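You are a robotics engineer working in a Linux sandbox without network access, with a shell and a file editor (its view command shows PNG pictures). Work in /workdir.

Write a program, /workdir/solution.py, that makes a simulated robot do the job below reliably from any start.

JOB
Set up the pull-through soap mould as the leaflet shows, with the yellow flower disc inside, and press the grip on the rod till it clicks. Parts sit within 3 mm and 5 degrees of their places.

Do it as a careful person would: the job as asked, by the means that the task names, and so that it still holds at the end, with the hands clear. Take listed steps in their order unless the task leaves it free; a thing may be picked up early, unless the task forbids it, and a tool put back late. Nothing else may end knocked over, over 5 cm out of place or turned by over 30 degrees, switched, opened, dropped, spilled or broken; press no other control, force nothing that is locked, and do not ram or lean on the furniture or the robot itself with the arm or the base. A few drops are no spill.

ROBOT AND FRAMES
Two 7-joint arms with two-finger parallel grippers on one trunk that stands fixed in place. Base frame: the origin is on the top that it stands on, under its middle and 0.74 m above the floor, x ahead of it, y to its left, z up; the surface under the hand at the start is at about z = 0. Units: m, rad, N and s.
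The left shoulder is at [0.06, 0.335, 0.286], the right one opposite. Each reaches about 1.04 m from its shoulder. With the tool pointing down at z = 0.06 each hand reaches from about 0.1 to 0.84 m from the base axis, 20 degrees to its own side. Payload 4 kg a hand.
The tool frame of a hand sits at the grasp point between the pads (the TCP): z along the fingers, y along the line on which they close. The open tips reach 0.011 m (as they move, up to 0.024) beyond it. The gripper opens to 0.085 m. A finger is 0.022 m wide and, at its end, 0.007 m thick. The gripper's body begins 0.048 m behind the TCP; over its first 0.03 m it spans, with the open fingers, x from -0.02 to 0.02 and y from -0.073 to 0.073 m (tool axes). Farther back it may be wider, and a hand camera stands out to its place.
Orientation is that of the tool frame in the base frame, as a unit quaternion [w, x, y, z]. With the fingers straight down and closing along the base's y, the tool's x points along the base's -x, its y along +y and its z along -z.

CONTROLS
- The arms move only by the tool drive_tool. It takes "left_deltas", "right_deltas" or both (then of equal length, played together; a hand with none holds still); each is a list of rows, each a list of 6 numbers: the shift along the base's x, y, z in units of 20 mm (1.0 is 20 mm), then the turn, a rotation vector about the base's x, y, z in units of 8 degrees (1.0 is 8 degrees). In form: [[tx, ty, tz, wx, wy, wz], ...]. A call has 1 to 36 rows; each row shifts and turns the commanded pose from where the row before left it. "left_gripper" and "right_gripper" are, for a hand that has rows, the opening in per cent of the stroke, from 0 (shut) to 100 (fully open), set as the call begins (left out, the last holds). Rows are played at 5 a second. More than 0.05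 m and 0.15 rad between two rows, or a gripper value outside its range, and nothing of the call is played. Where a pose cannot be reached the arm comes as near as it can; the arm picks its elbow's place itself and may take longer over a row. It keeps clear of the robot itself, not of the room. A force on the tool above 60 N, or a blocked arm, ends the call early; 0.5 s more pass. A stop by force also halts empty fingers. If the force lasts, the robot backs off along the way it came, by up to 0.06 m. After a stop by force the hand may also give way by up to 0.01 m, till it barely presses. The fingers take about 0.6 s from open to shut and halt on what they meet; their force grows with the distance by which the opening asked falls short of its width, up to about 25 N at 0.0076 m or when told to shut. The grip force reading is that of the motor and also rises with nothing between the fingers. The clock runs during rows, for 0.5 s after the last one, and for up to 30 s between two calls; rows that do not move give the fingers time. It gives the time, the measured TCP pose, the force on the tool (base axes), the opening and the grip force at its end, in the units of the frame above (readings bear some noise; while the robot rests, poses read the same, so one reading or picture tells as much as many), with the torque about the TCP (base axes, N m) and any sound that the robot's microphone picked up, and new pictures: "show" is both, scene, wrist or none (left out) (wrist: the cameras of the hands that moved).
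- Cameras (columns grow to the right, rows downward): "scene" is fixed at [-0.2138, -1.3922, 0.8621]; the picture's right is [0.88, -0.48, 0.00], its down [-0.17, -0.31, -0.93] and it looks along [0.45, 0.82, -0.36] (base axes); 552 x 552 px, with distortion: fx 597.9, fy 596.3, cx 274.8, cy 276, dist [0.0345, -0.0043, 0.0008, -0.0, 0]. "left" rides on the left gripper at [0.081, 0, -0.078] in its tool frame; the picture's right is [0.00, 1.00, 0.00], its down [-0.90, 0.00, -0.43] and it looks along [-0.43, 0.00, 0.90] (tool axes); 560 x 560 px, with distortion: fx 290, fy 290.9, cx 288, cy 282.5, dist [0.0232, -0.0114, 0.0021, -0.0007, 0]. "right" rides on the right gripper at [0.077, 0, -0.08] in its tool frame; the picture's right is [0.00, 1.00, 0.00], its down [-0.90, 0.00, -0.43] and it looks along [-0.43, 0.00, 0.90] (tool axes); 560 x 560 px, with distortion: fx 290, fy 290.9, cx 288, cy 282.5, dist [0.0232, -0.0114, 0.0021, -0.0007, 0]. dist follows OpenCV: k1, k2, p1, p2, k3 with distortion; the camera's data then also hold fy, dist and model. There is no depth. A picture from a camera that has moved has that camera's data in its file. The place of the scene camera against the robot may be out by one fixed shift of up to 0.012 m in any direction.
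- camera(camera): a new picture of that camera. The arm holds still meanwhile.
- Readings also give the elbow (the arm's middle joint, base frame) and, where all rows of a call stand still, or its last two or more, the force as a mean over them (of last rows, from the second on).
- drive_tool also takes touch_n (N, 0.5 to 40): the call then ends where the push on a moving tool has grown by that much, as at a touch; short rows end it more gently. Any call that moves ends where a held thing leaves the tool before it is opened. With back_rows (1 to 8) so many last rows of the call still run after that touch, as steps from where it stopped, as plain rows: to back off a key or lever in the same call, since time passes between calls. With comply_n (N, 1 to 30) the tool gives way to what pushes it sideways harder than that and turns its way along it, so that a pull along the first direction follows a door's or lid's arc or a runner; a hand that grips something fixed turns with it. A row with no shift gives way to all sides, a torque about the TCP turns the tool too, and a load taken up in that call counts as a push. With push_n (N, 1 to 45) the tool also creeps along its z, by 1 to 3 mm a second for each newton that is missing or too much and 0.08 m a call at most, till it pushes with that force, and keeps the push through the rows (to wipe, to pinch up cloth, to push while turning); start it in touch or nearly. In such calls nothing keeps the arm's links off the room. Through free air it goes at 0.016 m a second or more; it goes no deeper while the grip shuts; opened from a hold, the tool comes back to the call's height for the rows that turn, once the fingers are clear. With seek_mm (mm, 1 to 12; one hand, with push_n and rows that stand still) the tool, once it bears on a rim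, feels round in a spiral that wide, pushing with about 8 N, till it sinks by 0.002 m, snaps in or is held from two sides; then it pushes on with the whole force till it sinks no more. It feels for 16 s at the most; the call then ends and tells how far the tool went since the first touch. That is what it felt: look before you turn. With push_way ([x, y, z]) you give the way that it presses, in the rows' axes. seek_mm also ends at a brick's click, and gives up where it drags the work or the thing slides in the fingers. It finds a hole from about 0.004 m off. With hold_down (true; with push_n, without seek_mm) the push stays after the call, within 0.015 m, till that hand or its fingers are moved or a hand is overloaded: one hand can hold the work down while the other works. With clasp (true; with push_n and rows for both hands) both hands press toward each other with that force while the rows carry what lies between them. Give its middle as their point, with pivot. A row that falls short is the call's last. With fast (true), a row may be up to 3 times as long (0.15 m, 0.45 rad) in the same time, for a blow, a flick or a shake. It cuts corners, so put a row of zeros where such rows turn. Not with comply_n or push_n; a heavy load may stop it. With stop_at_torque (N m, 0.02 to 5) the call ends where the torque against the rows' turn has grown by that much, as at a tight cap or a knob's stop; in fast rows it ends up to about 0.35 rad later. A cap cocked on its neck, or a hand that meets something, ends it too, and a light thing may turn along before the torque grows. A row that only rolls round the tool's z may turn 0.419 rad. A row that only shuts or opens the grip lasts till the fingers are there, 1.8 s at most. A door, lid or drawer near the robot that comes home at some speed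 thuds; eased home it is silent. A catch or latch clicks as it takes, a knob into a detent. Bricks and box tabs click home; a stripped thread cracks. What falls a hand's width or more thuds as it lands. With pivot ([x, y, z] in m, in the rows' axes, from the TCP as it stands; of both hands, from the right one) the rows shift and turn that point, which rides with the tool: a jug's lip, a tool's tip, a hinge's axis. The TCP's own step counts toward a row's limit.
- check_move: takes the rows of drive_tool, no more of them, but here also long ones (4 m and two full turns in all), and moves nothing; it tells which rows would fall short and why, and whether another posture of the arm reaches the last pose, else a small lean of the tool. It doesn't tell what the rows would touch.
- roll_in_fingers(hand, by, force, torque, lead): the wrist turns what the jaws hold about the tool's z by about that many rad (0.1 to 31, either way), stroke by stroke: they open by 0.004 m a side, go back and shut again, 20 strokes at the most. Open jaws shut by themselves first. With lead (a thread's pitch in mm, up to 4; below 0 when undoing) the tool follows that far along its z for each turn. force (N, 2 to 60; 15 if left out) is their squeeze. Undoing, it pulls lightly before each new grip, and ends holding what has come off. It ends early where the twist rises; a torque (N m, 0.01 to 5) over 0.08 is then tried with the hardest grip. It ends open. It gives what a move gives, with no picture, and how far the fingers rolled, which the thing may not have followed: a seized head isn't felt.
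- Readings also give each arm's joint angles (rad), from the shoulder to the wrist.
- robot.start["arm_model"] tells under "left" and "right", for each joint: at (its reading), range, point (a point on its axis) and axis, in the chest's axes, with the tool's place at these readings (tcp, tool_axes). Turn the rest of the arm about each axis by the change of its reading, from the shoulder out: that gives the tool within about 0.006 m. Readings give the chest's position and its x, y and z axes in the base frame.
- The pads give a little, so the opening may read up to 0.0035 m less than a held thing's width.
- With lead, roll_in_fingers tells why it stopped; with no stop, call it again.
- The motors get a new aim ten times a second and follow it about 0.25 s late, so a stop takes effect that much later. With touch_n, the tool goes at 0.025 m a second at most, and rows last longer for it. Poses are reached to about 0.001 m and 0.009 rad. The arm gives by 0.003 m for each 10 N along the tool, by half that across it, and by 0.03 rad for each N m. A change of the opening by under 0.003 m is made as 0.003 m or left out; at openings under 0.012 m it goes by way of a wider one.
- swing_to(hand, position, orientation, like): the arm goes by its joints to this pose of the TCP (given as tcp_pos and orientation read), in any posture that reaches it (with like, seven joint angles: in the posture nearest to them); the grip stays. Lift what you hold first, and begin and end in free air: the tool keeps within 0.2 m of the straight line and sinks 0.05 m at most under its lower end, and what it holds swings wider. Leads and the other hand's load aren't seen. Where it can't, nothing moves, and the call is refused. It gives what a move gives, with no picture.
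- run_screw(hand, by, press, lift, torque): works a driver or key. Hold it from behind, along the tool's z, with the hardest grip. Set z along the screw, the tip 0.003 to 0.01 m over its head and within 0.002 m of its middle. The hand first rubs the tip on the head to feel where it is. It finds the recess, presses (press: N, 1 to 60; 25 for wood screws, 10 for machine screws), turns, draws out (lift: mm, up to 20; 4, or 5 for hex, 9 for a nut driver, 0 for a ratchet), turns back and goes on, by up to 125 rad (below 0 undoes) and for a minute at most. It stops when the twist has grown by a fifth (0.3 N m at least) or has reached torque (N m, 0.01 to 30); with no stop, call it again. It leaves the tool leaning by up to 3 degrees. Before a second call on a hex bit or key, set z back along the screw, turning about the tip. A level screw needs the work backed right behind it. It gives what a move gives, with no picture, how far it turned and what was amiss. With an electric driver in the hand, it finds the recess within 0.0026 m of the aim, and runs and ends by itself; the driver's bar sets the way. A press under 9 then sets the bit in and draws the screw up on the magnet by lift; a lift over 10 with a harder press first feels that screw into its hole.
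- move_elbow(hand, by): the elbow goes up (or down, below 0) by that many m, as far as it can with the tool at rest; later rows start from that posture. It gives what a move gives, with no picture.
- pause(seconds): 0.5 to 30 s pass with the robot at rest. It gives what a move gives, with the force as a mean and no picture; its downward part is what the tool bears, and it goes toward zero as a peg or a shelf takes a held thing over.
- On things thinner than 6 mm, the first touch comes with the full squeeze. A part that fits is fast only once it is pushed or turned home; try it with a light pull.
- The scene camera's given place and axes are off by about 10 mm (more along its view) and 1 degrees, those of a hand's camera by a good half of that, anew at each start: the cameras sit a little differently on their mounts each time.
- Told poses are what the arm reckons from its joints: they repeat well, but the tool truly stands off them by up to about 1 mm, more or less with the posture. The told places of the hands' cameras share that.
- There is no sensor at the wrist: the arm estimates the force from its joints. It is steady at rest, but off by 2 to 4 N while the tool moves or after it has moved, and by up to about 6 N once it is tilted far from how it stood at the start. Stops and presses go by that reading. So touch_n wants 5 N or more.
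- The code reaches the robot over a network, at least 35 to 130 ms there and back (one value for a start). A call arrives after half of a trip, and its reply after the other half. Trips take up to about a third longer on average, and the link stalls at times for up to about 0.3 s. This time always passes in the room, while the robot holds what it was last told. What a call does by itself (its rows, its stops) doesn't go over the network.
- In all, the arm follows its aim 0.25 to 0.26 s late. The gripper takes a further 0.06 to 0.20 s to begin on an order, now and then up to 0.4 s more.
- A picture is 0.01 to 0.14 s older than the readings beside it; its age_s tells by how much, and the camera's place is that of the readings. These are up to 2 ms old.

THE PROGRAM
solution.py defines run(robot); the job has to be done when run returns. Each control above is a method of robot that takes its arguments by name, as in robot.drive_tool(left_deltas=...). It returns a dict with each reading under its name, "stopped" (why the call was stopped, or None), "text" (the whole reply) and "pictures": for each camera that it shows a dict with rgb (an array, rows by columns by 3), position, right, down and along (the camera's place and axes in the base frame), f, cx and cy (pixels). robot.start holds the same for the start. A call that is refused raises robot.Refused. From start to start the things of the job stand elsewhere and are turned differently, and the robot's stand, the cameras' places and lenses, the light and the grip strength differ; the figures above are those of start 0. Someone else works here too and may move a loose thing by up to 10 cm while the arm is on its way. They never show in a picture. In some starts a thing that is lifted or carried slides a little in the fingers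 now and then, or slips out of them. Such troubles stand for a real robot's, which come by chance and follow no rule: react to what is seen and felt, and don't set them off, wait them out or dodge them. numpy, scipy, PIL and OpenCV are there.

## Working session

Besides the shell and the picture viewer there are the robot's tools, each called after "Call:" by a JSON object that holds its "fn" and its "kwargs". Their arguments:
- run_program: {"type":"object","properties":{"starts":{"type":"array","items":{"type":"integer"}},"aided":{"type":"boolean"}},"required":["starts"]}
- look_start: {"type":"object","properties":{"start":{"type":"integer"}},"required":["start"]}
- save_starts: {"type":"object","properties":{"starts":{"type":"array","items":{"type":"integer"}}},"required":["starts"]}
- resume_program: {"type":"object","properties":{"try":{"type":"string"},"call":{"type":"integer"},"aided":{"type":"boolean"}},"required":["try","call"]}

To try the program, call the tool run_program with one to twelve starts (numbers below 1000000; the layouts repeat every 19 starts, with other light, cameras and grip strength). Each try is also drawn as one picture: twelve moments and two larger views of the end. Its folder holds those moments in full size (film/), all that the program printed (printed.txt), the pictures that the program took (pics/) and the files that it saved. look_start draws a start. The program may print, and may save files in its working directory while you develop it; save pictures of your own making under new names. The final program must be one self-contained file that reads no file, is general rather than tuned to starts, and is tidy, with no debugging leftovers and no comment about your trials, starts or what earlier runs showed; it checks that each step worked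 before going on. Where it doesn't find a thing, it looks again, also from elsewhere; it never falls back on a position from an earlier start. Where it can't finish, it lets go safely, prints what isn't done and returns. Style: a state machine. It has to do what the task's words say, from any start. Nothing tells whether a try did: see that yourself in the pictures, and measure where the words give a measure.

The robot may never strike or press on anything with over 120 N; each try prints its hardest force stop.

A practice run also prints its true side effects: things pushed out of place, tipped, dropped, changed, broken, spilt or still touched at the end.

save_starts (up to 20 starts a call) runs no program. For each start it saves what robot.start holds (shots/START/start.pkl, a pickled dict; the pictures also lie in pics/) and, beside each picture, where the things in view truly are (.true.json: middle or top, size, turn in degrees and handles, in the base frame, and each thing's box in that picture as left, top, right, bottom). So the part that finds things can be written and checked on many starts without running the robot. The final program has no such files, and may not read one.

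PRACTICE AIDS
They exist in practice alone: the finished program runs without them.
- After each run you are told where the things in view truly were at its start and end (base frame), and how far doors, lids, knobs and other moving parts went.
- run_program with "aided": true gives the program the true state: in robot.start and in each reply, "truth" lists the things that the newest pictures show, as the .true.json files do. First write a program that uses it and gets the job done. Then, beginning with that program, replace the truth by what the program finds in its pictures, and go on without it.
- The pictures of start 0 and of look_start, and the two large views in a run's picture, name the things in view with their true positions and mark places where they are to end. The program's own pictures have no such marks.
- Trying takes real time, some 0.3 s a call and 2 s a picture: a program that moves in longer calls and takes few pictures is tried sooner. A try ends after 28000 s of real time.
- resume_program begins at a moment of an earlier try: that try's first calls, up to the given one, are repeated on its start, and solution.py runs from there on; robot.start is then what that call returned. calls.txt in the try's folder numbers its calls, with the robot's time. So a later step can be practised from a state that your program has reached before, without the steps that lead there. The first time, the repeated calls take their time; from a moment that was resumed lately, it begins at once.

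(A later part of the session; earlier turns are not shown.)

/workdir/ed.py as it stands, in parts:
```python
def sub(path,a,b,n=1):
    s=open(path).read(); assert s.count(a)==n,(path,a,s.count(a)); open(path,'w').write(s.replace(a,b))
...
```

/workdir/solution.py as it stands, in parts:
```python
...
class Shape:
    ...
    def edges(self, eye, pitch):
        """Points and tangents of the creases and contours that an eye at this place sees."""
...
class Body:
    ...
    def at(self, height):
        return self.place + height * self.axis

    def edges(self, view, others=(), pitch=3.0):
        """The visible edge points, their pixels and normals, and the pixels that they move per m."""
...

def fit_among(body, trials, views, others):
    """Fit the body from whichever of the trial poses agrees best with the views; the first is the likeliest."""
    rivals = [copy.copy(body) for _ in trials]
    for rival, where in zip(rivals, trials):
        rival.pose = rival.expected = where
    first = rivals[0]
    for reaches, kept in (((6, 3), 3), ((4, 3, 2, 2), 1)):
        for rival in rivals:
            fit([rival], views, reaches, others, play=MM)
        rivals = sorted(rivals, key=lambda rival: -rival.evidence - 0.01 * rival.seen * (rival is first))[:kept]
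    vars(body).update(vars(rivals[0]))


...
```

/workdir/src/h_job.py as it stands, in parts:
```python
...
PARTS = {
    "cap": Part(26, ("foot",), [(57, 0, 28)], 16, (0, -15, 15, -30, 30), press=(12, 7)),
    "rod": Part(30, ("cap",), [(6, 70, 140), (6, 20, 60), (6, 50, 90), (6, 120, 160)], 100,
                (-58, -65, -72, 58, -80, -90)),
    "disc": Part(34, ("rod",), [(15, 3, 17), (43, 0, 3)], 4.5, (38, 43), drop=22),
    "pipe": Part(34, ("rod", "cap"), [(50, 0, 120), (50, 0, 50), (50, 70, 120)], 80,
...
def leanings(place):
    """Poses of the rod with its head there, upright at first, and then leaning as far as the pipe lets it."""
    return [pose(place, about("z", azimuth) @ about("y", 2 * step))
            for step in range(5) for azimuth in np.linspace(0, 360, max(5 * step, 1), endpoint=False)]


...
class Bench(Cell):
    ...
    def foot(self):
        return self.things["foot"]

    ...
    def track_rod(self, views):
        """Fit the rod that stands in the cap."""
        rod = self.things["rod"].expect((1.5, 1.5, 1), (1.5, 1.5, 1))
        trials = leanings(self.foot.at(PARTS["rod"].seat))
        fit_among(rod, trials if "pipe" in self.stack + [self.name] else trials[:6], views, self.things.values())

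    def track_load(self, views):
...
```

View /tmp/v.png

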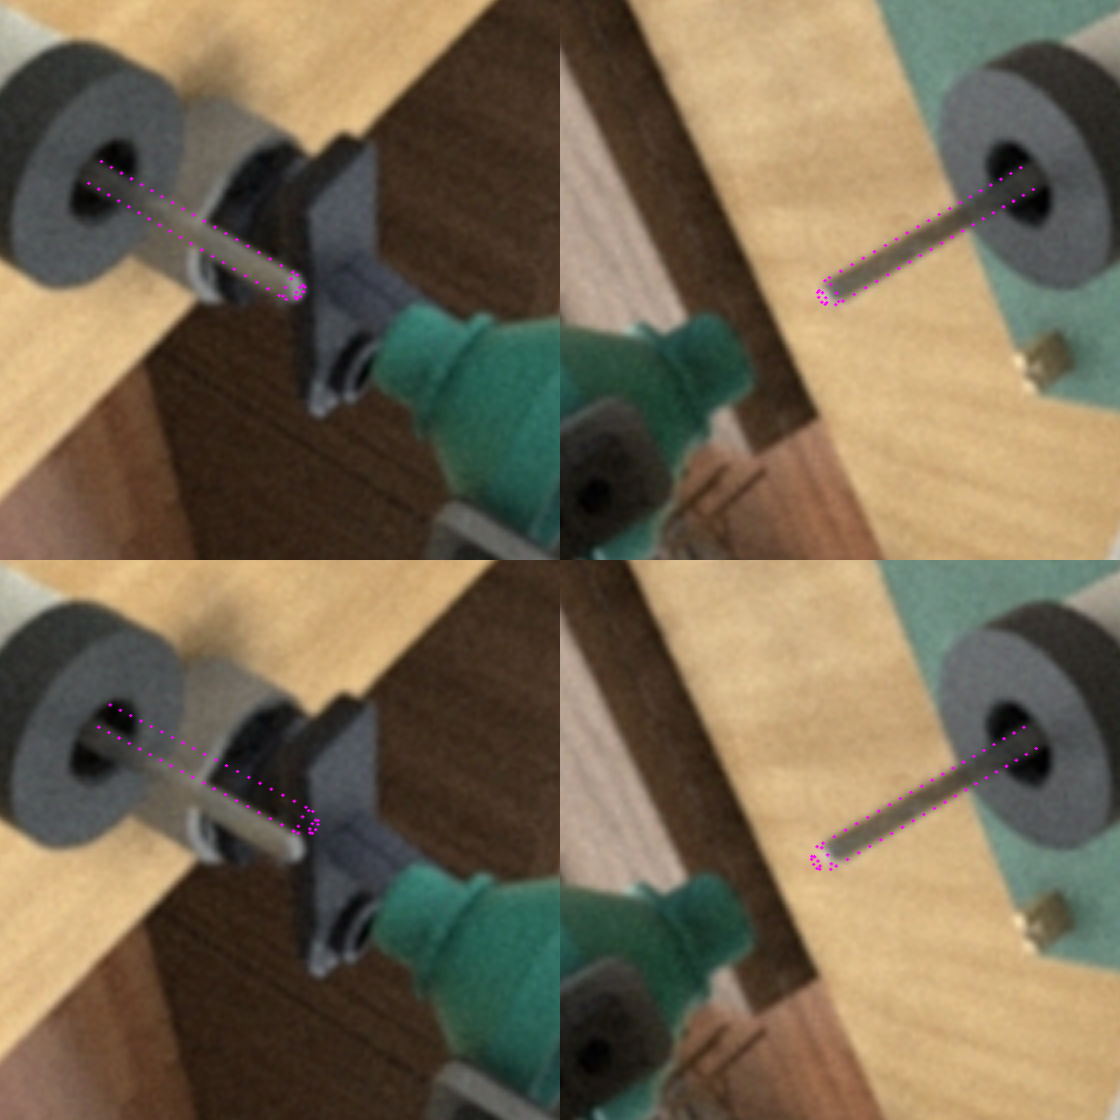

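```bash
cd /workdir && export OMP_NUM_THREADS=1 OPENBLAS_NUM_THREADS=1 && python3 - <<'EOF'
from ed import *
sub(C,'''def fit_among(body, trials, views, others):
    """Fit the body from whichever of the trial poses agrees best with the views; the first is the likeliest."""''',
'''def fit_among(body, trials, views, others, favour=0.01):
    """Fit the body from whichever of the trial poses agrees best with the views.

    The first is the likeliest, and is favoured by that share of its edges.
    """''',1)
sub(C,'-rival.evidence - 0.01 * rival.seen * (rival is first))[:kept]','-rival.evidence - favour * rival.seen * (rival is first))[:kept]',1)
sub(H,'''        trials = leanings(self.foot.at(PARTS["rod"].seat))
        fit_among(rod, trials if "pipe" in self.stack + [self.name] else trials[:6], views, self.things.values())
''','''        trials = leanings(self.foot.at(PARTS["rod"].seat))[:None if "pipe" in self.stack + [self.name] else 6]
        fit_among(rod, [rod.pose] + trials, views, self.things.values(), favour=0.04)
''',1)
EOF
python3 build.py 1; awk 'length>120' solution.py | wc -l; sed -n 270,320p src/h_job.py; cat src/g_cell.py
```

```text
0
                    raise Missing(body.name, "could not be reached")
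                hand.drive(shifted(hand.pose, UP * MM))
        hand.set_fingers(0)
        if abs(hand.opening - plan.width) > 0.004:
            hand.set_fingers(plan.opening)
            raise Missing(body.name, "did not come between the fingers")
        hand.load, hand.grasp, hand.width = body, inverse(hand.pose) @ body.pose, plan.width
        hand.way_out = [shifted(hand.pose, UP * rise)]
        return plan

    def let_go(self, way_out):
        hand = self.hand
        hand.load, hand.way_out = None, [way_out]
        hand.set_fingers(hand.opening + 0.015)
        hand.withdraw()
        hand.set_fingers(STROKE)

    def free_spots(self, hand):
        """Places on the board or the bench that lie well away from the board's edge and from all things."""
        spots = np.mgrid[0.22:0.4:0.02, -0.3:0.52:0.02, 0:1].reshape(3, -1).T
        inside = self.inside_board(spots)
        spots[inside > 0, 2] = BOARD_TOP
        things = fixtures(self.board.pose)[1:] + standing_things(self.leaflet.pose) + self.neighbours(hand.load)
        around = np.min([solid.distance(spots + UP * up) for solid in things for up in (0.01, 0.1)], axis=0)
        afar = np.abs(spots[:, 1] - 0.1 - 0.1 * hand.outward)
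        merit = np.minimum(np.minimum(around, 2 * np.abs(inside)), 0.11) - 0.05 * afar
        chosen = []
        for spot in spots[np.argsort(-merit + 0.01 * self.doubt * RANDOM.random(len(spots)))]:
            if len(chosen) < 4 and all(norm(spot - other) > 0.06 for other in chosen):
                chosen.append(spot)
        return chosen

    def levelling_way(self):
        """Poses that take the foot, just over what is in its way, well onto the board: nearby, or to a roomy place."""
        foot = self.foot
        things, flat = fixtures(self.board.pose)[1:] + self.neighbours(foot), lined_up(foot, UP * BOARD_TOP, UP)

        def poses(places):
            return np.array([shifted(flat, [*place[:2], 0]) for place in places])

        spots = foot.place + np.mgrid[-0.3:0.3:0.004, -0.3:0.3:0.004, 0:1].reshape(3, -1).T
        spots = spots[self.inside_board(spots) > 0.035 + 0.003 * self.doubt]
        far, room_left = np.linalg.norm(spots - foot.place, axis=1), clearance(things, poses(spots), foot.shape.skin)
        cost = (far + 3 * np.maximum(0.04 - self.inside_board(spots), 0) + (room_left < 0.004)
                + np.where(far < 0.046, 2 * np.maximum(0.02 - room_left, 0), 5 * (0.06 - room_left)))
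        line = poses(np.linspace(foot.place, spots[np.argmin(cost)], 8))
        ways = lifted(line, np.arange(0.015, 0.15, 0.005)).transpose(1, 0, 2, 3)
        way = next((way for way in ways if clearance(things, way, foot.shape.skin).min() > 0.01), ways[-1])
        return np.vstack([way, line[-1:]])

    def plan_to_level(self, hand, way):


# ----------------------------------------------------------------------------
# The workplace
# ----------------------------------------------------------------------------

# Viewpoints of the left hand over the board, mirrored for the right: azimuth, slant, distance, and aim from its middle.
SURVEY = ((180, 22, 0.41, 0.02, 0.17), (270, 26, 0.38, 0, 0.2), (0, 22, 0.37, -0.08, 0.13), (60, 45, 0.4, -0.04, 0.03))
PARKING = {"left": ((0.27, 0.51, 0.28), (0.13, 0.59, 0.28)), "right": ((0.27, -0.31, 0.28), (0.2, -0.52, 0.32))}
THINGS = ("foot", "cap", "spout", "disc", "star", "wheel", "pipe", "collar", "grip", "rod")


def eye_at(target, distance, azimuth, slant):
    return target + distance * about("z", azimuth) @ about("y", slant) @ UP


def camera_on(target, distance, azimuth, slant, roll=0):
    """The tool pose whose camera looks at the target from this azimuth, so many degrees off the vertical."""
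    axes = leaning(azimuth, slant - angle(CAMERA_VIEW, UP)) @ rotation(CAMERA_VIEW * np.radians(roll))
    return pose(eye_at(target, distance, azimuth, slant) - axes @ CAMERA_PLACE, axes)


def resting(body):
    """Expect the body to stand level on the bench or the board, if it seems to."""
    seen = body.pose
    for level in (0, BOARD_TOP):
        if body.tilt < 1.5 and abs(body.place[2] - level) < 0.004 and body.name != "foot":
            body.pose = pose([*body.place[:2], level], swing(body.axis, UP) @ seen[:3, :3])
            body.expect((30, 30, 0.15), (0.2, 0.2, 30)).pose = seen
            return body
    return body.expect((30, 30, 30), (30, 30, 30))


class Cell:
    """The two arms, and what is known of the things around them."""

    def __init__(self, robot):
        readings = dict(robot.start)
        self.robot = robot
        self.hands = [Hand(robot, readings, side) for side in SIDES]
        self.things, self.lost, self.last_seen = {}, list(THINGS), {}
        self.board = self.leaflet = None
        self.doubt = 0

    def other(self, hand):
        return self.hands[hand is self.hands[0]]

    def screens(self, hands):
        return [block for hand in hands for block in hand.boxes() + hand.limbs()] + (
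            standing_things(self.leaflet.pose) if self.leaflet else [])

    def view(self, hand, picture):
        eye = np.array(picture["position"])
        return View(picture, hand.lens, [block for block in self.screens(self.hands) if block.distance(eye) > 0.025])

    def look(self, hand):
        return self.view(hand, hand.picture())

    def obstacles(self, hand, without=(), other_arm=True, margin=0.003):
        found = room(self.leaflet.pose) + standing_things(self.leaflet.pose) + fixtures(self.board.pose)
        if self.lost:
            found.append(Block.between((0.1, -0.4, 0), (0.7, 0.7, np.clip(hand.pose[2, 3] - 0.06, 0, 0.14))))
        for body in self.things.values():
            if body is not hand.load and body not in without:
                found += solids(body, margin * (3 if body.name == "rod" else 1))
        other = self.other(hand)
        found.append(pedestal(other.kinematics))
        return found + (other.bulk(other.posture[None]) if other_arm else [])

    def space(self, hand):
        return Space(hand.kinematics, self.obstacles(hand), hand.points())

    def travel(self, hand, options):
        """Take the hand to the start of the best run that a path leads to, and give the option taken."""
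        refused, weight = [], 1 if hand.load else 0.4
        for _ in range(4 if options else 0):
            ranked = [option._replace(cost=option.cost + weight * effort(option.posture - hand.posture)
                                      + sum(4 * np.exp(-5 * effort(option.posture - q)) for q in refused)
                                      + (len(refused) + self.doubt) * RANDOM.random()) for option in options]
            way = self.space(hand).path(hand.posture, sorted(ranked, key=lambda option: option.cost))
            if way is None:
                break
            try:
                hand.swing_along(way[1])
                return way[0]
            except Refusal:
                refused.append(way[0].posture)
        raise Blocked(f"there is no free way for the {hand.side} arm")

    def standings(self, hand, poses, penalty=0.0, avoid=()):
        """The arm's options for standing at one of these poses in free air."""
        space, poses = Space(hand.kinematics, self.obstacles(hand) + list(avoid), hand.points()), np.array(poses)
        return space.options(poses[:, None], penalty + np.where(space.hand_room(poses) < 0.018, 10, 0))

    def rise(self, hand):
        """Take the hand straight up from among the things, as far as there is room."""
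        hand.withdraw()
        space, q, goal = self.space(hand), hand.posture[None], hand.pose
        least = np.minimum(space.rooms(q) - MM, 0.015)
        while goal[2, 3] < 0.2:
            q, reached = hand.kinematics.follow(q, shifted(goal, 0.02 * UP)[None])
            if not reached[0] or hand.kinematics.slack(q)[0] < 0.08 or (space.rooms(q) < least).any():
                break
            goal = shifted(goal, 0.02 * UP)
        hand.drive(goal, pace=0.02)

    def park(self, hand, coming=()):
        """Take the hand and its elbow to their own side, clear of the work and of the other arm's coming postures."""
        def aside(q):
            elbow = hand.kinematics.forward(q[None])[1][0, 3]
            return hand.outward * (elbow - hand.kinematics.shoulder)[1] > -0.04

        def crowding(q):
            if not coming:
                return 0
            return max(0.01 - Space(other.kinematics, hand.bulk(q[None]), points).rooms(np.array(coming)).min(), 0)

        other, places = self.other(hand), PARKING[hand.side]
        points = other.points()
        hand.withdraw()
        there = any(norm(hand.pose[:3, 3] - place) < 0.06 for place in places)
        if there and aside(hand.posture) and not crowding(hand.posture):
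            return
        stands = list(itertools.product(range(len(places)), range(0, 360, 30), (0, 0.04)))
        poses = [pose(places[rank] + UP * up, leaning(azimuth, 0)) for rank, azimuth, up in stands]
        options = self.standings(hand, poses, np.array([2.0 * rank for rank, _, _ in stands]))
        self.travel(hand, [option._replace(cost=option.cost + 600 * crowding(option.posture))
                           for option in options if aside(option.posture)])

    def make_room(self, hand, options=()):
        """Park the other hand, clear of the best of this one's options; park this one first if it is in the way."""
        coming = [option.posture for option in sorted(options, key=lambda option: option.cost)[:3]]
        try:
            self.park(self.other(hand), coming)
        except Trouble:
            self.park(hand)
            self.park(self.other(hand), coming)

    def look_from(self, hand, target, azimuth, slant, distance):
        """A view of the target from about there."""
        changes = list(itertools.product((0, -15, 15, -30, 30), (0, 0.03, 0.06)))
        poses = [camera_on(target, distance + more, azimuth + turn, slant) for turn, more in changes]
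        self.travel(hand, self.standings(hand, poses, np.array([abs(turn) / 20 + 30 * more for turn, more in changes])))
        return self.look(hand)

    def look_around(self, hand, bodies, points, slants, avoid=()):
        """Two clear views of these points on the bodies, from sides at about a right angle."""
        target = (points.min(axis=0) + points.max(axis=0)) / 2
        nearest = max(0.2, 2.3 * np.linalg.norm(points - target, axis=1).max())
        screens = self.screens([self.other(hand)])
        others = [body for body in self.things.values() if body not in bodies]
        stands = list(itertools.product((nearest, nearest + 0.05), range(0, 360, 15), slants))
        penalties = [8 * hidden(eye_at(target, *stand), points, screens, others).mean() + 8 * stand[0]
                     + 2 * max(-heading(stand[1])[1] * hand.outward, 0) for stand in stands]
        rolls = (0, -60, 60, 180)
        poses = [camera_on(target, *stand, roll) for stand in stands for roll in rolls]
        options = self.standings(hand, poses, np.repeat(penalties, len(rolls)), avoid)[:600]
        if not options:
            raise Trouble(f"the {hand.side} hand has no place to look from")
        costs, indices, postures = columns(options)
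        azimuths = np.radians([stands[index // len(rolls)][1] for index in indices])
        cosines = np.abs(np.cos(azimuths[:, None] - azimuths))
        alike = np.where(cosines < 0.9, 6 * cosines ** 2, np.inf)
        extra, views = (costs + alike + 0.4 * effort(postures[:, None] - postures)).min(axis=1), []
        for _ in range(2):
            ranked = [option._replace(cost=cost) for option, cost in zip(options, costs + extra) if np.isfinite(cost)]
            extra = alike[np.argmax(indices == self.travel(hand, ranked).index)]
            views.append(self.look(hand))
        return views

    def find_sheets(self):
        """Draw the hands back from the shelf, and find the board and the leaflet; turn the hands till they show."""
        views = [self.view(hand, self.robot.start["pictures"][hand.side]) for hand in self.hands]
        for hand, view in zip(self.hands, views):
            view.balance()
            hand.drive(shifted(hand.pose, [-0.05, 0, 0]), pace=0.02)
        for turn in (40, 40, -120, 0):
            self.board, self.leaflet = (find_sheet(name, views) for name in ("board", "leaflet"))
            if self.board and self.leaflet:
                return True
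            for hand in self.hands:
                hand.drive(hand.pose @ pose(axes=about("z", turn)))
                views.append(self.look(hand))
        return False

    def survey(self):
        """Views of the whole board from both hands."""
        views = []
        self.park(self.hands[1])
        for hand in self.hands:
            for azimuth, slant, distance, x, y in SURVEY:
                with contextlib.suppress(Trouble):
                    views.append(self.look_from(hand, self.board.place + [x, y * hand.outward, 0],
                                                azimuth * hand.outward, slant, distance))
            self.park(hand)
        return views

    def calibrate(self, views):
        """Find the things in the views, and with their help how the cameras sit on the hands."""
        lenses = [hand.lens for hand in self.hands]
        marks = [next((body.expect((15, 15, 3), (3, 3, 10)) for body in sketches(name, views, levels=(BOARD_TOP,))
                       if body.tilt < 1), None) for name in ("foot", "cap", "star", "wheel")]
        fit([body for body in marks if body], views, (15, 12, 8, 5, 4, 3), lenses=lenses, play=MM)
        for name in THINGS:
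            body = find(name, views, list(self.things.values()), standing_things(self.leaflet.pose))
            if body:
                self.things[name] = resting(body)
                self.lost.remove(name)
        fit(list(self.things.values()), views, (5, 4, 3, 2, 2), lenses=lenses, play=MM / 2)
        boards = [board for board in (self.board, find_sheet("board", views)) if board]
        for board in boards:
            fit([board], views, (25, 12, 8, 5, 3), self.things.values(), play=MM)
        self.board = max(boards, key=lambda board: board.evidence)

    def review(self, views, names):
        """Forget those of the named things that the views should show, but do not."""
        for name in [name for name in names if name in self.things]:
            body = copy.copy(self.things[name])
            fit([body.expect((2, 2, 1), (1, 1, 1))], views, (5, 3, 2), self.things.values())
            if body.seen > 60 and body.support < 0.2:
                self.forget(name)

    def forget(self, name):
        """Put a thing on the list of those to be looked for."""
        if name in self.things:
            self.last_seen[name] = self.things.pop(name).middle
        if name not in self.lost:
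            self.lost.append(name)

    def look_for(self, name):
        """Look where a thing was last seen, and then over the bench part by part; gives the views."""
        near = [self.last_seen[name][:2]] if name in self.last_seen else []
        views = []
        for aim in near + [(0.42, 0.45), (0.4, -0.25), (0.25, 0.25), (0.22, -0.05), (0.42, 0.1)]:
            hand = min(self.hands, key=lambda hand: (hand.load is not None, (0.1 - aim[1]) * hand.outward))
            self.make_room(hand)
            for azimuth in np.array([180, 270 * hand.outward, 0]) + 35 * self.doubt:
                with contextlib.suppress(Trouble):
                    views.append(self.look_from(hand, np.array([*aim, 0]), azimuth, 22, 0.33))
            body = find(name, views[-6:], list(self.things.values()), standing_things(self.leaflet.pose))
            if body:
                self.things[name] = body
                break
        return views
```

Call:
{"fn": "run_program", "kwargs": {"starts": [134,119,120,121,122,123,124,126,127,132]}}

```text
start 134: the program crashed; ended at 488 s after 206 calls; force stops 0; side effects: none; picture: runs/046_start134/film.png
truly, at the start (base frame, m): column mould foot middle [0.17, -0.073, 0.027], turned 91.0 degrees; mould end cap middle [0.357, 0.213, 0.023], turned 165.0 degrees; pull rod middle [0.38, -0.039, 0.032], turned 1.0 degrees; flower pattern disc middle [0.282, 0.321, 0.018], turned 2.0 degrees; mould pipe middle [0.382, 0.419, 0.069], turned 94.0 degrees; guide collar middle [0.21, 0.027, 0.018], turned -94.0 degrees; pouring spout middle [0.302, -0.174, 0.019], turned 50.0 degrees; rod grip middle [0.361, 0.118, 0.022], turned -176.0 degrees; leaflet middle [0.53, 0.135, 0.133], turned -90.0 degrees;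 column mould kit board middle [0.282, 0.137, 0.018], turned -89.0 degrees; star pattern disc middle [0.235, 0.239, 0.018], turned -89.0 degrees; wheel pattern disc middle [0.232, 0.383, 0.018], turned -89.0 degrees
truly, at the end (base frame, m): column mould foot middle [0.194, -0.061, 0.028], turned 97.0 degrees; mould end cap middle [0.194, -0.061, 0.049], turned -172.0 degrees; pull rod middle [0.517, -0.247, 0.006], turned 23.0 degrees; flower pattern disc middle [0.283, 0.321, 0.018], turned 2.0 degrees; mould pipe middle [0.382, 0.42, 0.069], turned 94.0 degrees; guide collar middle [0.213, 0.027, 0.018], turned -94.0 degrees; pouring spout middle [0.318, -0.182, 0.019], turned 2.0 degrees; rod grip middle [0.363, 0.118, 0.022], turned -176.0 degrees; wheel pattern disc middle [0.232, 0.382, 0.018], turned -88.0 degrees; leaflet middle [0.53, 0.135, 0.133], turned -90.0 degrees; star pattern disc middle [0.236, 0.239, 0.018], turned -88.0 degrees
level_foot (cap): the foot slipped out of the fingers
level_foot (cap): the foot slipped out of the fingers
level_foot (cap): the foot slipped out of the fingers
fetch (rod): the rod slipped out of the fingers
carry (rod): the rod slipped out of the fingers
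Traceback (most recent call last):
  File "solution.py", line 2095, in run
    Job(robot).run()
    ~~~~~~~~~~~~~~^^
  File "solution.py", line 1844, in run
    state = state()
  File "solution.py", line 1913, in search
    views = self.look_for(name)
  File "solution.py", line 1467, in look_for
    body = find(name, views[-6:], list(self.things.values()), standing_things(self.leaflet.pose))
  File "solution.py", line 806, in find
    trials = sketches(name, views, others)
  File "solution.py", line 799, in sketches
    bodies = rod_guesses(views, votes) if name == "rod" else guesses(name, views, votes, levels)
             ~~~~~~~~~~~^^^^^^^^^^^^^^
  File "solution.py", line 773, in rod_guesses
    likely = grid[np.argsort(-tally(views, spread(votes, 3), grid[:, None]))[:1000]]
                              ~~~~~^^^^^^^^^^^^^^^^^^^^^^^^^^^^^^^^^^^^^^^^
  File "solution.py", line 735, in tally
    return np.concatenate([sum(sample(image, view.project(chunk)).mean(axis=1) for image, view in zip(images, views))
           ~~~~~~~~~~~~~~^^^^^^^^^^^^^^^^^^^^^^^^^^^^^^^^^^^^^^^^^^^^^^^^^^^^^^^^^^^^^^^^^^^^^^^^^^^^^^^^^^^^^^^^^^^^
ValueError: zero-dimensional arrays cannot be concatenated

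start 119: the program ran to its end; ended at 886 s after 417 calls; force stops 0; side effects: none; picture: runs/046_start119/film.png
truly, at the start (base frame, m): column mould foot middle [0.27, 0.085, 0.028], turned -90.0 degrees; mould end cap middle [0.36, -0.05, 0.023], turned -52.0 degrees; pull rod middle [0.424, -0.093, 0.032], turned 0.0 degrees; flower pattern disc middle [0.428, 0.364, 0.018], turned -159.0 degrees; mould pipe middle [0.353, 0.307, 0.069], turned 63.0 degrees; guide collar middle [0.203, -0.021, 0.018], turned 3.0 degrees; pouring spout middle [0.362, -0.158, 0.033], turned 78.0 degrees; rod grip middle [0.448, 0.107, 0.022], turned 45.0 degrees; star pattern disc middle [0.285, 0.188, 0.018], turned -90.0 degrees; column mould kit board middle [0.33, 0.085, 0.018], turned -90.0 degrees; leaflet middle [0.578, 0.084, 0.133], turned -90.0 degrees; wheel pattern disc middle [0.285, 0.332, 0.018], turned -90.0 degrees; leaflet middle [0.556, 0.085, 0.773], turned 90.0 degrees
truly, at the end (base frame, m): column mould foot middle [0.27, 0.085, 0.028], turned -90.0 degrees; mould end cap middle [0.27, 0.085, 0.049], turned -97.0 degrees; pull rod middle [0.27, 0.085, 0.132], turned 151.0 degrees; mould pipe middle [0.27, 0.085, 0.103], turned 73.0 degrees; guide collar middle [0.27, 0.085, 0.159], turned -55.0 degrees; pouring spout middle [0.27, 0.085, 0.177], turned 165.0 degrees; rod grip middle [0.27, 0.085, 0.226], turned 1.0 degrees; wheel pattern disc middle [0.285, 0.332, 0.018], turned -90.0 degrees; star pattern disc middle [0.285, 0.188, 0.018], turned -90.0 degrees
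fetch (pipe): the pipe slipped out of the fingers
carry (collar): the collar slipped out of the fingers
The mould is set up.

start 120: the program ran to its end; ended at 1005 s after 457 calls; force stops 0; side effects: none; picture: runs/046_start120/film.png
truly, at the start (base frame, m): column mould foot middle [0.269, 0.071, 0.028], turned -90.0 degrees; mould end cap middle [0.401, 0.208, 0.023], turned -143.0 degrees; pull rod middle [0.424, -0.106, 0.032], turned 0.0 degrees; flower pattern disc middle [0.2, 0.282, 0.018], turned 12.0 degrees; mould pipe middle [0.371, 0.313, 0.069], turned 61.0 degrees; guide collar middle [0.224, -0.034, 0.018], turned 112.0 degrees; pouring spout middle [0.356, -0.158, 0.033], turned 7.0 degrees; rod grip middle [0.354, -0.017, 0.022], turned 89.0 degrees; star pattern disc middle [0.283, 0.174, 0.018], turned -90.0 degrees; leaflet middle [0.58, 0.085, 0.133], turned -90.0 degrees; wheel pattern disc middle [0.283, 0.318, 0.018], turned -90.0 degrees; column mould kit board middle [0.329, 0.071, 0.018], turned -90.0 degrees
truly, at the end (base frame, m): column mould foot middle [0.269, 0.071, 0.028], turned -90.0 degrees; mould end cap middle [0.27, 0.072, 0.049], turned 174.0 degrees; pull rod middle [0.269, 0.072, 0.132], turned -180.0 degrees; mould pipe middle [0.269, 0.072, 0.103], turned 115.0 degrees; guide collar middle [0.27, 0.072, 0.159], turned -115.0 degrees; pouring spout middle [0.269, 0.072, 0.177], turned -53.0 degrees; rod grip middle [0.269, 0.072, 0.226], turned 103.0 degrees; wheel pattern disc middle [0.283, 0.318, 0.018], turned -90.0 degrees
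fetch (cap): the cap slipped out of the fingers
fetch (pipe): the pipe slipped out of the fingers
carry (spout): the spout slipped out of the fingers
fetch (spout): the spout slipped out of the fingers
The mould is set up.

start 121: the program ran to its end; ended at 754 s after 349 calls; force stops 0; side effects: none; picture: runs/046_start121/film.png
truly, at the start (base frame, m): column mould foot middle [0.27, 0.135, 0.028], turned -90.0 degrees; mould end cap middle [0.378, 0.182, 0.023], turned 180.0 degrees; pull rod middle [0.424, -0.043, 0.032], turned 0.0 degrees; flower pattern disc middle [0.219, 0.281, 0.018], turned 100.0 degrees; mould pipe middle [0.361, 0.371, 0.069], turned -109.0 degrees; guide collar middle [0.201, 0.018, 0.018], turned -70.0 degrees; pouring spout middle [0.312, -0.132, 0.033], turned 104.0 degrees; rod grip middle [0.371, 0.099, 0.022], turned 149.0 degrees; star pattern disc middle [0.285, 0.238, 0.018], turned -90.0 degrees; wheel pattern disc middle [0.285, 0.382, 0.018], turned -90.0 degrees; leaflet middle [0.58, 0.135, 0.133], turned -90.0 degrees; column mould kit board middle [0.33, 0.135, 0.018], turned -90.0 degrees
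truly, at the end (base frame, m): column mould foot middle [0.27, 0.135, 0.028], turned -90.0 degrees; mould end cap middle [0.27, 0.136, 0.049], turned 60.0 degrees; pull rod middle [0.27, 0.136, 0.132], turned 136.0 degrees; mould pipe middle [0.27, 0.136, 0.103], turned -78.0 degrees; guide collar middle [0.27, 0.136, 0.159], turned 110.0 degrees; pouring spout middle [0.27, 0.136, 0.177], turned 75.0 degrees; rod grip middle [0.27, 0.136, 0.226], turned 119.0 degrees; wheel pattern disc middle [0.285, 0.382, 0.018], turned -90.0 degrees; star pattern disc middle [0.285, 0.238, 0.018], turned -90.0 degrees
The mould is set up.

start 122: the program ran to its end; ended at 880 s after 412 calls; force stops 0; side effects: none; picture: runs/046_start122/film.png
truly, at the start (base frame, m): column mould foot middle [0.211, 0.061, 0.027], turned -102.0 degrees; mould end cap middle [0.389, 0.265, 0.023], turned 69.0 degrees; pull rod middle [0.42, -0.064, 0.032], turned 0.0 degrees; flower pattern disc middle [0.191, 0.285, 0.017], turned -115.0 degrees; mould pipe middle [0.478, 0.485, 0.025], turned -24.0 degrees; guide collar middle [0.355, -0.157, 0.018], turned 177.0 degrees; pouring spout middle [0.206, -0.066, 0.033], turned -147.0 degrees; rod grip middle [0.397, 0.126, 0.022], turned 120.0 degrees; column mould kit board middle [0.325, 0.114, 0.018], turned -90.0 degrees; leaflet middle [0.573, 0.12, 0.133], turned -89.0 degrees; star pattern disc middle [0.28, 0.217, 0.018], turned -90.0 degrees; wheel pattern disc middle [0.279, 0.361, 0.018], turned -90.0 degrees
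truly, at the end (base frame, m): column mould foot middle [0.234, 0.06, 0.028], turned -102.0 degrees; mould end cap middle [0.234, 0.06, 0.049], turned 72.0 degrees; pull rod middle [0.234, 0.06, 0.132], turned 154.0 degrees; mould pipe middle [0.234, 0.06, 0.103], turned -102.0 degrees; guide collar middle [0.234, 0.061, 0.159], turned 30.0 degrees; pouring spout middle [0.234, 0.061, 0.177], turned -113.0 degrees; rod grip middle [0.234, 0.06, 0.226], turned 138.0 degrees; wheel pattern disc middle [0.279, 0.361, 0.018], turned -90.0 degrees; star pattern disc middle [0.28, 0.217, 0.018], turned -90.0 degrees
fetch (disc): the disc is not where it was
The mould is set up.

start 123: the program ran to its end; ended at 752 s after 347 calls; force stops 0; side effects: none; picture: runs/046_start123/film.png
truly, at the start (base frame, m): column mould foot middle [0.233, 0.085, 0.028], turned -177.0 degrees; mould end cap middle [0.41, 0.218, 0.023], turned 75.0 degrees; pull rod middle [0.421, -0.099, 0.032], turned 0.0 degrees; flower pattern disc middle [0.333, -0.063, 0.018], turned -31.0 degrees; mould pipe middle [0.364, 0.339, 0.069], turned -25.0 degrees; guide collar middle [0.202, -0.063, 0.018], turned -95.0 degrees; pouring spout middle [0.366, -0.201, 0.033], turned 85.0 degrees; rod grip middle [0.366, 0.057, 0.022], turned -55.0 degrees; leaflet middle [0.581, 0.067, 0.133], turned -91.0 degrees; column mould kit board middle [0.325, 0.078, 0.018], turned -90.0 degrees; wheel pattern disc middle [0.278, 0.325, 0.018], turned -90.0 degrees; star pattern disc middle [0.279, 0.181, 0.018], turned -90.0 degrees; leaflet middle [0.556, 0.085, 0.773], turned 90.0 degrees
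truly, at the end (base frame, m): column mould foot middle [0.233, 0.085, 0.028], turned -177.0 degrees; mould end cap middle [0.233, 0.086, 0.049], turned 3.0 degrees; pull rod middle [0.233, 0.086, 0.132], turned 139.0 degrees; mould pipe middle [0.233, 0.086, 0.103], turned 9.0 degrees; guide collar middle [0.233, 0.086, 0.159], turned -152.0 degrees; pouring spout middle [0.233, 0.086, 0.177], turned 73.0 degrees; rod grip middle [0.233, 0.086, 0.226], turned -22.0 degrees; wheel pattern disc middle [0.278, 0.325, 0.018], turned -90.0 degrees; star pattern disc middle [0.279, 0.181, 0.018], turned -90.0 degrees
The mould is set up.

start 124: the program ran to its end; ended at 761 s after 352 calls; force stops 0; side effects: none; picture: runs/046_start124/film.png
truly, at the start (base frame, m): column mould foot middle [0.32, 0.07, 0.028], turned 20.0 degrees; mould end cap middle [0.373, 0.189, 0.023], turned -89.0 degrees; pull rod middle [0.422, -0.103, 0.032], turned 1.0 degrees; flower pattern disc middle [0.439, 0.333, 0.018], turned -109.0 degrees; mould pipe middle [0.342, 0.358, 0.069], turned 112.0 degrees; guide collar middle [0.189, 0.036, 0.016], turned -64.0 degrees; pouring spout middle [0.209, -0.099, 0.033], turned -98.0 degrees; rod grip middle [0.355, -0.128, 0.022], turned -69.0 degrees; wheel pattern disc middle [0.276, 0.319, 0.018], turned -89.0 degrees; star pattern disc middle [0.278, 0.175, 0.018], turned -89.0 degrees; leaflet middle [0.58, 0.085, 0.133], turned -90.0 degrees; column mould kit board middle [0.325, 0.073, 0.018], turned -89.0 degrees
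truly, at the end (base frame, m): column mould foot middle [0.32, 0.07, 0.028], turned 20.0 degrees; mould end cap middle [0.32, 0.07, 0.049], turned 81.0 degrees; pull rod middle [0.321, 0.07, 0.132], turned 124.0 degrees; mould pipe middle [0.321, 0.071, 0.103], turned 102.0 degrees; guide collar middle [0.322, 0.071, 0.16], turned -119.0 degrees; pouring spout middle [0.321, 0.071, 0.178], turned -34.0 degrees; rod grip middle [0.321, 0.07, 0.226], turned -140.0 degrees; wheel pattern disc middle [0.276, 0.319, 0.018], turned -89.0 degrees; star pattern disc middle [0.278, 0.175, 0.018], turned -89.0 degrees
The mould is set up.

start 126: the program ran to its end; ended at 840 s after 396 calls; force stops 0; side effects: none; picture: runs/046_start126/film.png
truly, at the start (base frame, m): column mould foot middle [0.145, 0.081, 0.026], turned 155.0 degrees; mould end cap middle [0.371, 0.126, 0.023], turned -4.0 degrees; pull rod middle [0.374, -0.093, 0.032], turned 0.0 degrees; flower pattern disc middle [0.258, 0.253, 0.018], turned 178.0 degrees; mould pipe middle [0.161, 0.288, 0.069], turned 165.0 degrees; guide collar middle [0.24, -0.04, 0.018], turned -90.0 degrees; pouring spout middle [0.186, -0.134, 0.033], turned 116.0 degrees; rod grip middle [0.295, -0.013, 0.022], turned 97.0 degrees; leaflet middle [0.53, 0.085, 0.133], turned -90.0 degrees; star pattern disc middle [0.235, 0.188, 0.018], turned -90.0 degrees; wheel pattern disc middle [0.235, 0.332, 0.018], turned -90.0 degrees; column mould kit board middle [0.28, 0.085, 0.018], turned -90.0 degrees
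truly, at the end (base frame, m): column mould foot middle [0.189, 0.083, 0.028], turned 155.0 degrees; mould end cap middle [0.189, 0.083, 0.049], turned 16.0 degrees; pull rod middle [0.19, 0.083, 0.132], turned 170.0 degrees; mould pipe middle [0.189, 0.083, 0.103], turned 127.0 degrees; guide collar middle [0.19, 0.083, 0.159], turned 155.0 degrees; pouring spout middle [0.19, 0.083, 0.177], turned -179.0 degrees; rod grip middle [0.19, 0.083, 0.226], turned 12.0 degrees; wheel pattern disc middle [0.235, 0.332, 0.018], turned -90.0 degrees; star pattern disc middle [0.235, 0.188, 0.018], turned -90.0 degrees
The mould is set up.

start 127: the program ran to its end; ended at 813 s after 368 calls; force stops 0; side effects: none; picture: runs/046_start127/film.png
truly, at the start (base frame, m): column mould foot middle [0.216, 0.118, 0.027], turned 1.0 degrees; mould end cap middle [0.371, 0.085, 0.023], turned 83.0 degrees; pull rod middle [0.429, -0.041, 0.032], turned 2.0 degrees; flower pattern disc middle [0.442, 0.411, 0.018], turned 162.0 degrees; mould pipe middle [0.359, 0.402, 0.069], turned -48.0 degrees; guide collar middle [0.26, 0.001, 0.018], turned -14.0 degrees; pouring spout middle [0.322, -0.149, 0.033], turned -41.0 degrees; rod grip middle [0.358, 0.161, 0.022], turned 31.0 degrees; wheel pattern disc middle [0.278, 0.38, 0.018], turned -88.0 degrees; star pattern disc middle [0.282, 0.236, 0.018], turned -88.0 degrees; leaflet middle [0.58, 0.135, 0.133], turned -90.0 degrees; column mould kit board middle [0.33, 0.134, 0.018], turned -88.0 degrees
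truly, at the end (base frame, m): column mould foot middle [0.24, 0.118, 0.028], turned 1.0 degrees; mould end cap middle [0.241, 0.119, 0.049], turned 98.0 degrees; pull rod middle [0.241, 0.118, 0.132], turned 170.0 degrees; mould pipe middle [0.241, 0.119, 0.103], turned -17.0 degrees; guide collar middle [0.242, 0.119, 0.159], turned -43.0 degrees; pouring spout middle [0.242, 0.119, 0.177], turned -25.0 degrees; rod grip middle [0.241, 0.118, 0.226], turned -163.0 degrees; star pattern disc middle [0.282, 0.236, 0.018], turned -88.0 degrees
The mould is set up.

start 132: the program ran to its end; ended at 767 s after 382 calls; force stops 0; side effects: none; picture: runs/046_start132/film.png
truly, at the start (base frame, m): column mould foot middle [0.208, 0.189, 0.026], turned -89.0 degrees; mould end cap middle [0.411, 0.256, 0.023], turned -140.0 degrees; pull rod middle [0.424, 0.007, 0.032], turned 0.0 degrees; flower pattern disc middle [0.276, 0.071, 0.018], turned -16.0 degrees; mould pipe middle [0.366, 0.471, 0.069], turned 38.0 degrees; guide collar middle [0.276, -0.101, 0.018], turned -131.0 degrees; pouring spout middle [0.37, -0.042, 0.033], turned -81.0 degrees; rod grip middle [0.364, 0.148, 0.022], turned 171.0 degrees; leaflet middle [0.578, 0.174, 0.133], turned -89.0 degrees; column mould kit board middle [0.33, 0.185, 0.018], turned -90.0 degrees; wheel pattern disc middle [0.285, 0.432, 0.018], turned -90.0 degrees; star pattern disc middle [0.285, 0.288, 0.018], turned -90.0 degrees; leaflet middle [0.556, 0.185, 0.773], turned 90.0 degrees
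truly, at the end (base frame, m): column mould foot middle [0.238, 0.19, 0.028], turned -88.0 degrees; mould end cap middle [0.238, 0.19, 0.049], turned -123.0 degrees; pull rod middle [0.239, 0.19, 0.132], turned 151.0 degrees; mould pipe middle [0.238, 0.19, 0.103], turned 56.0 degrees; guide collar middle [0.238, 0.191, 0.159], turned -9.0 degrees; pouring spout middle [0.238, 0.191, 0.177], turned -79.0 degrees; rod grip middle [0.239, 0.19, 0.226], turned 173.0 degrees; wheel pattern disc middle [0.285, 0.432, 0.018], turned -90.0 degrees; star pattern disc middle [0.285, 0.288, 0.018], turned -90.0 degrees
fetch (grip): the grip is not where it was
The mould is set up.
```

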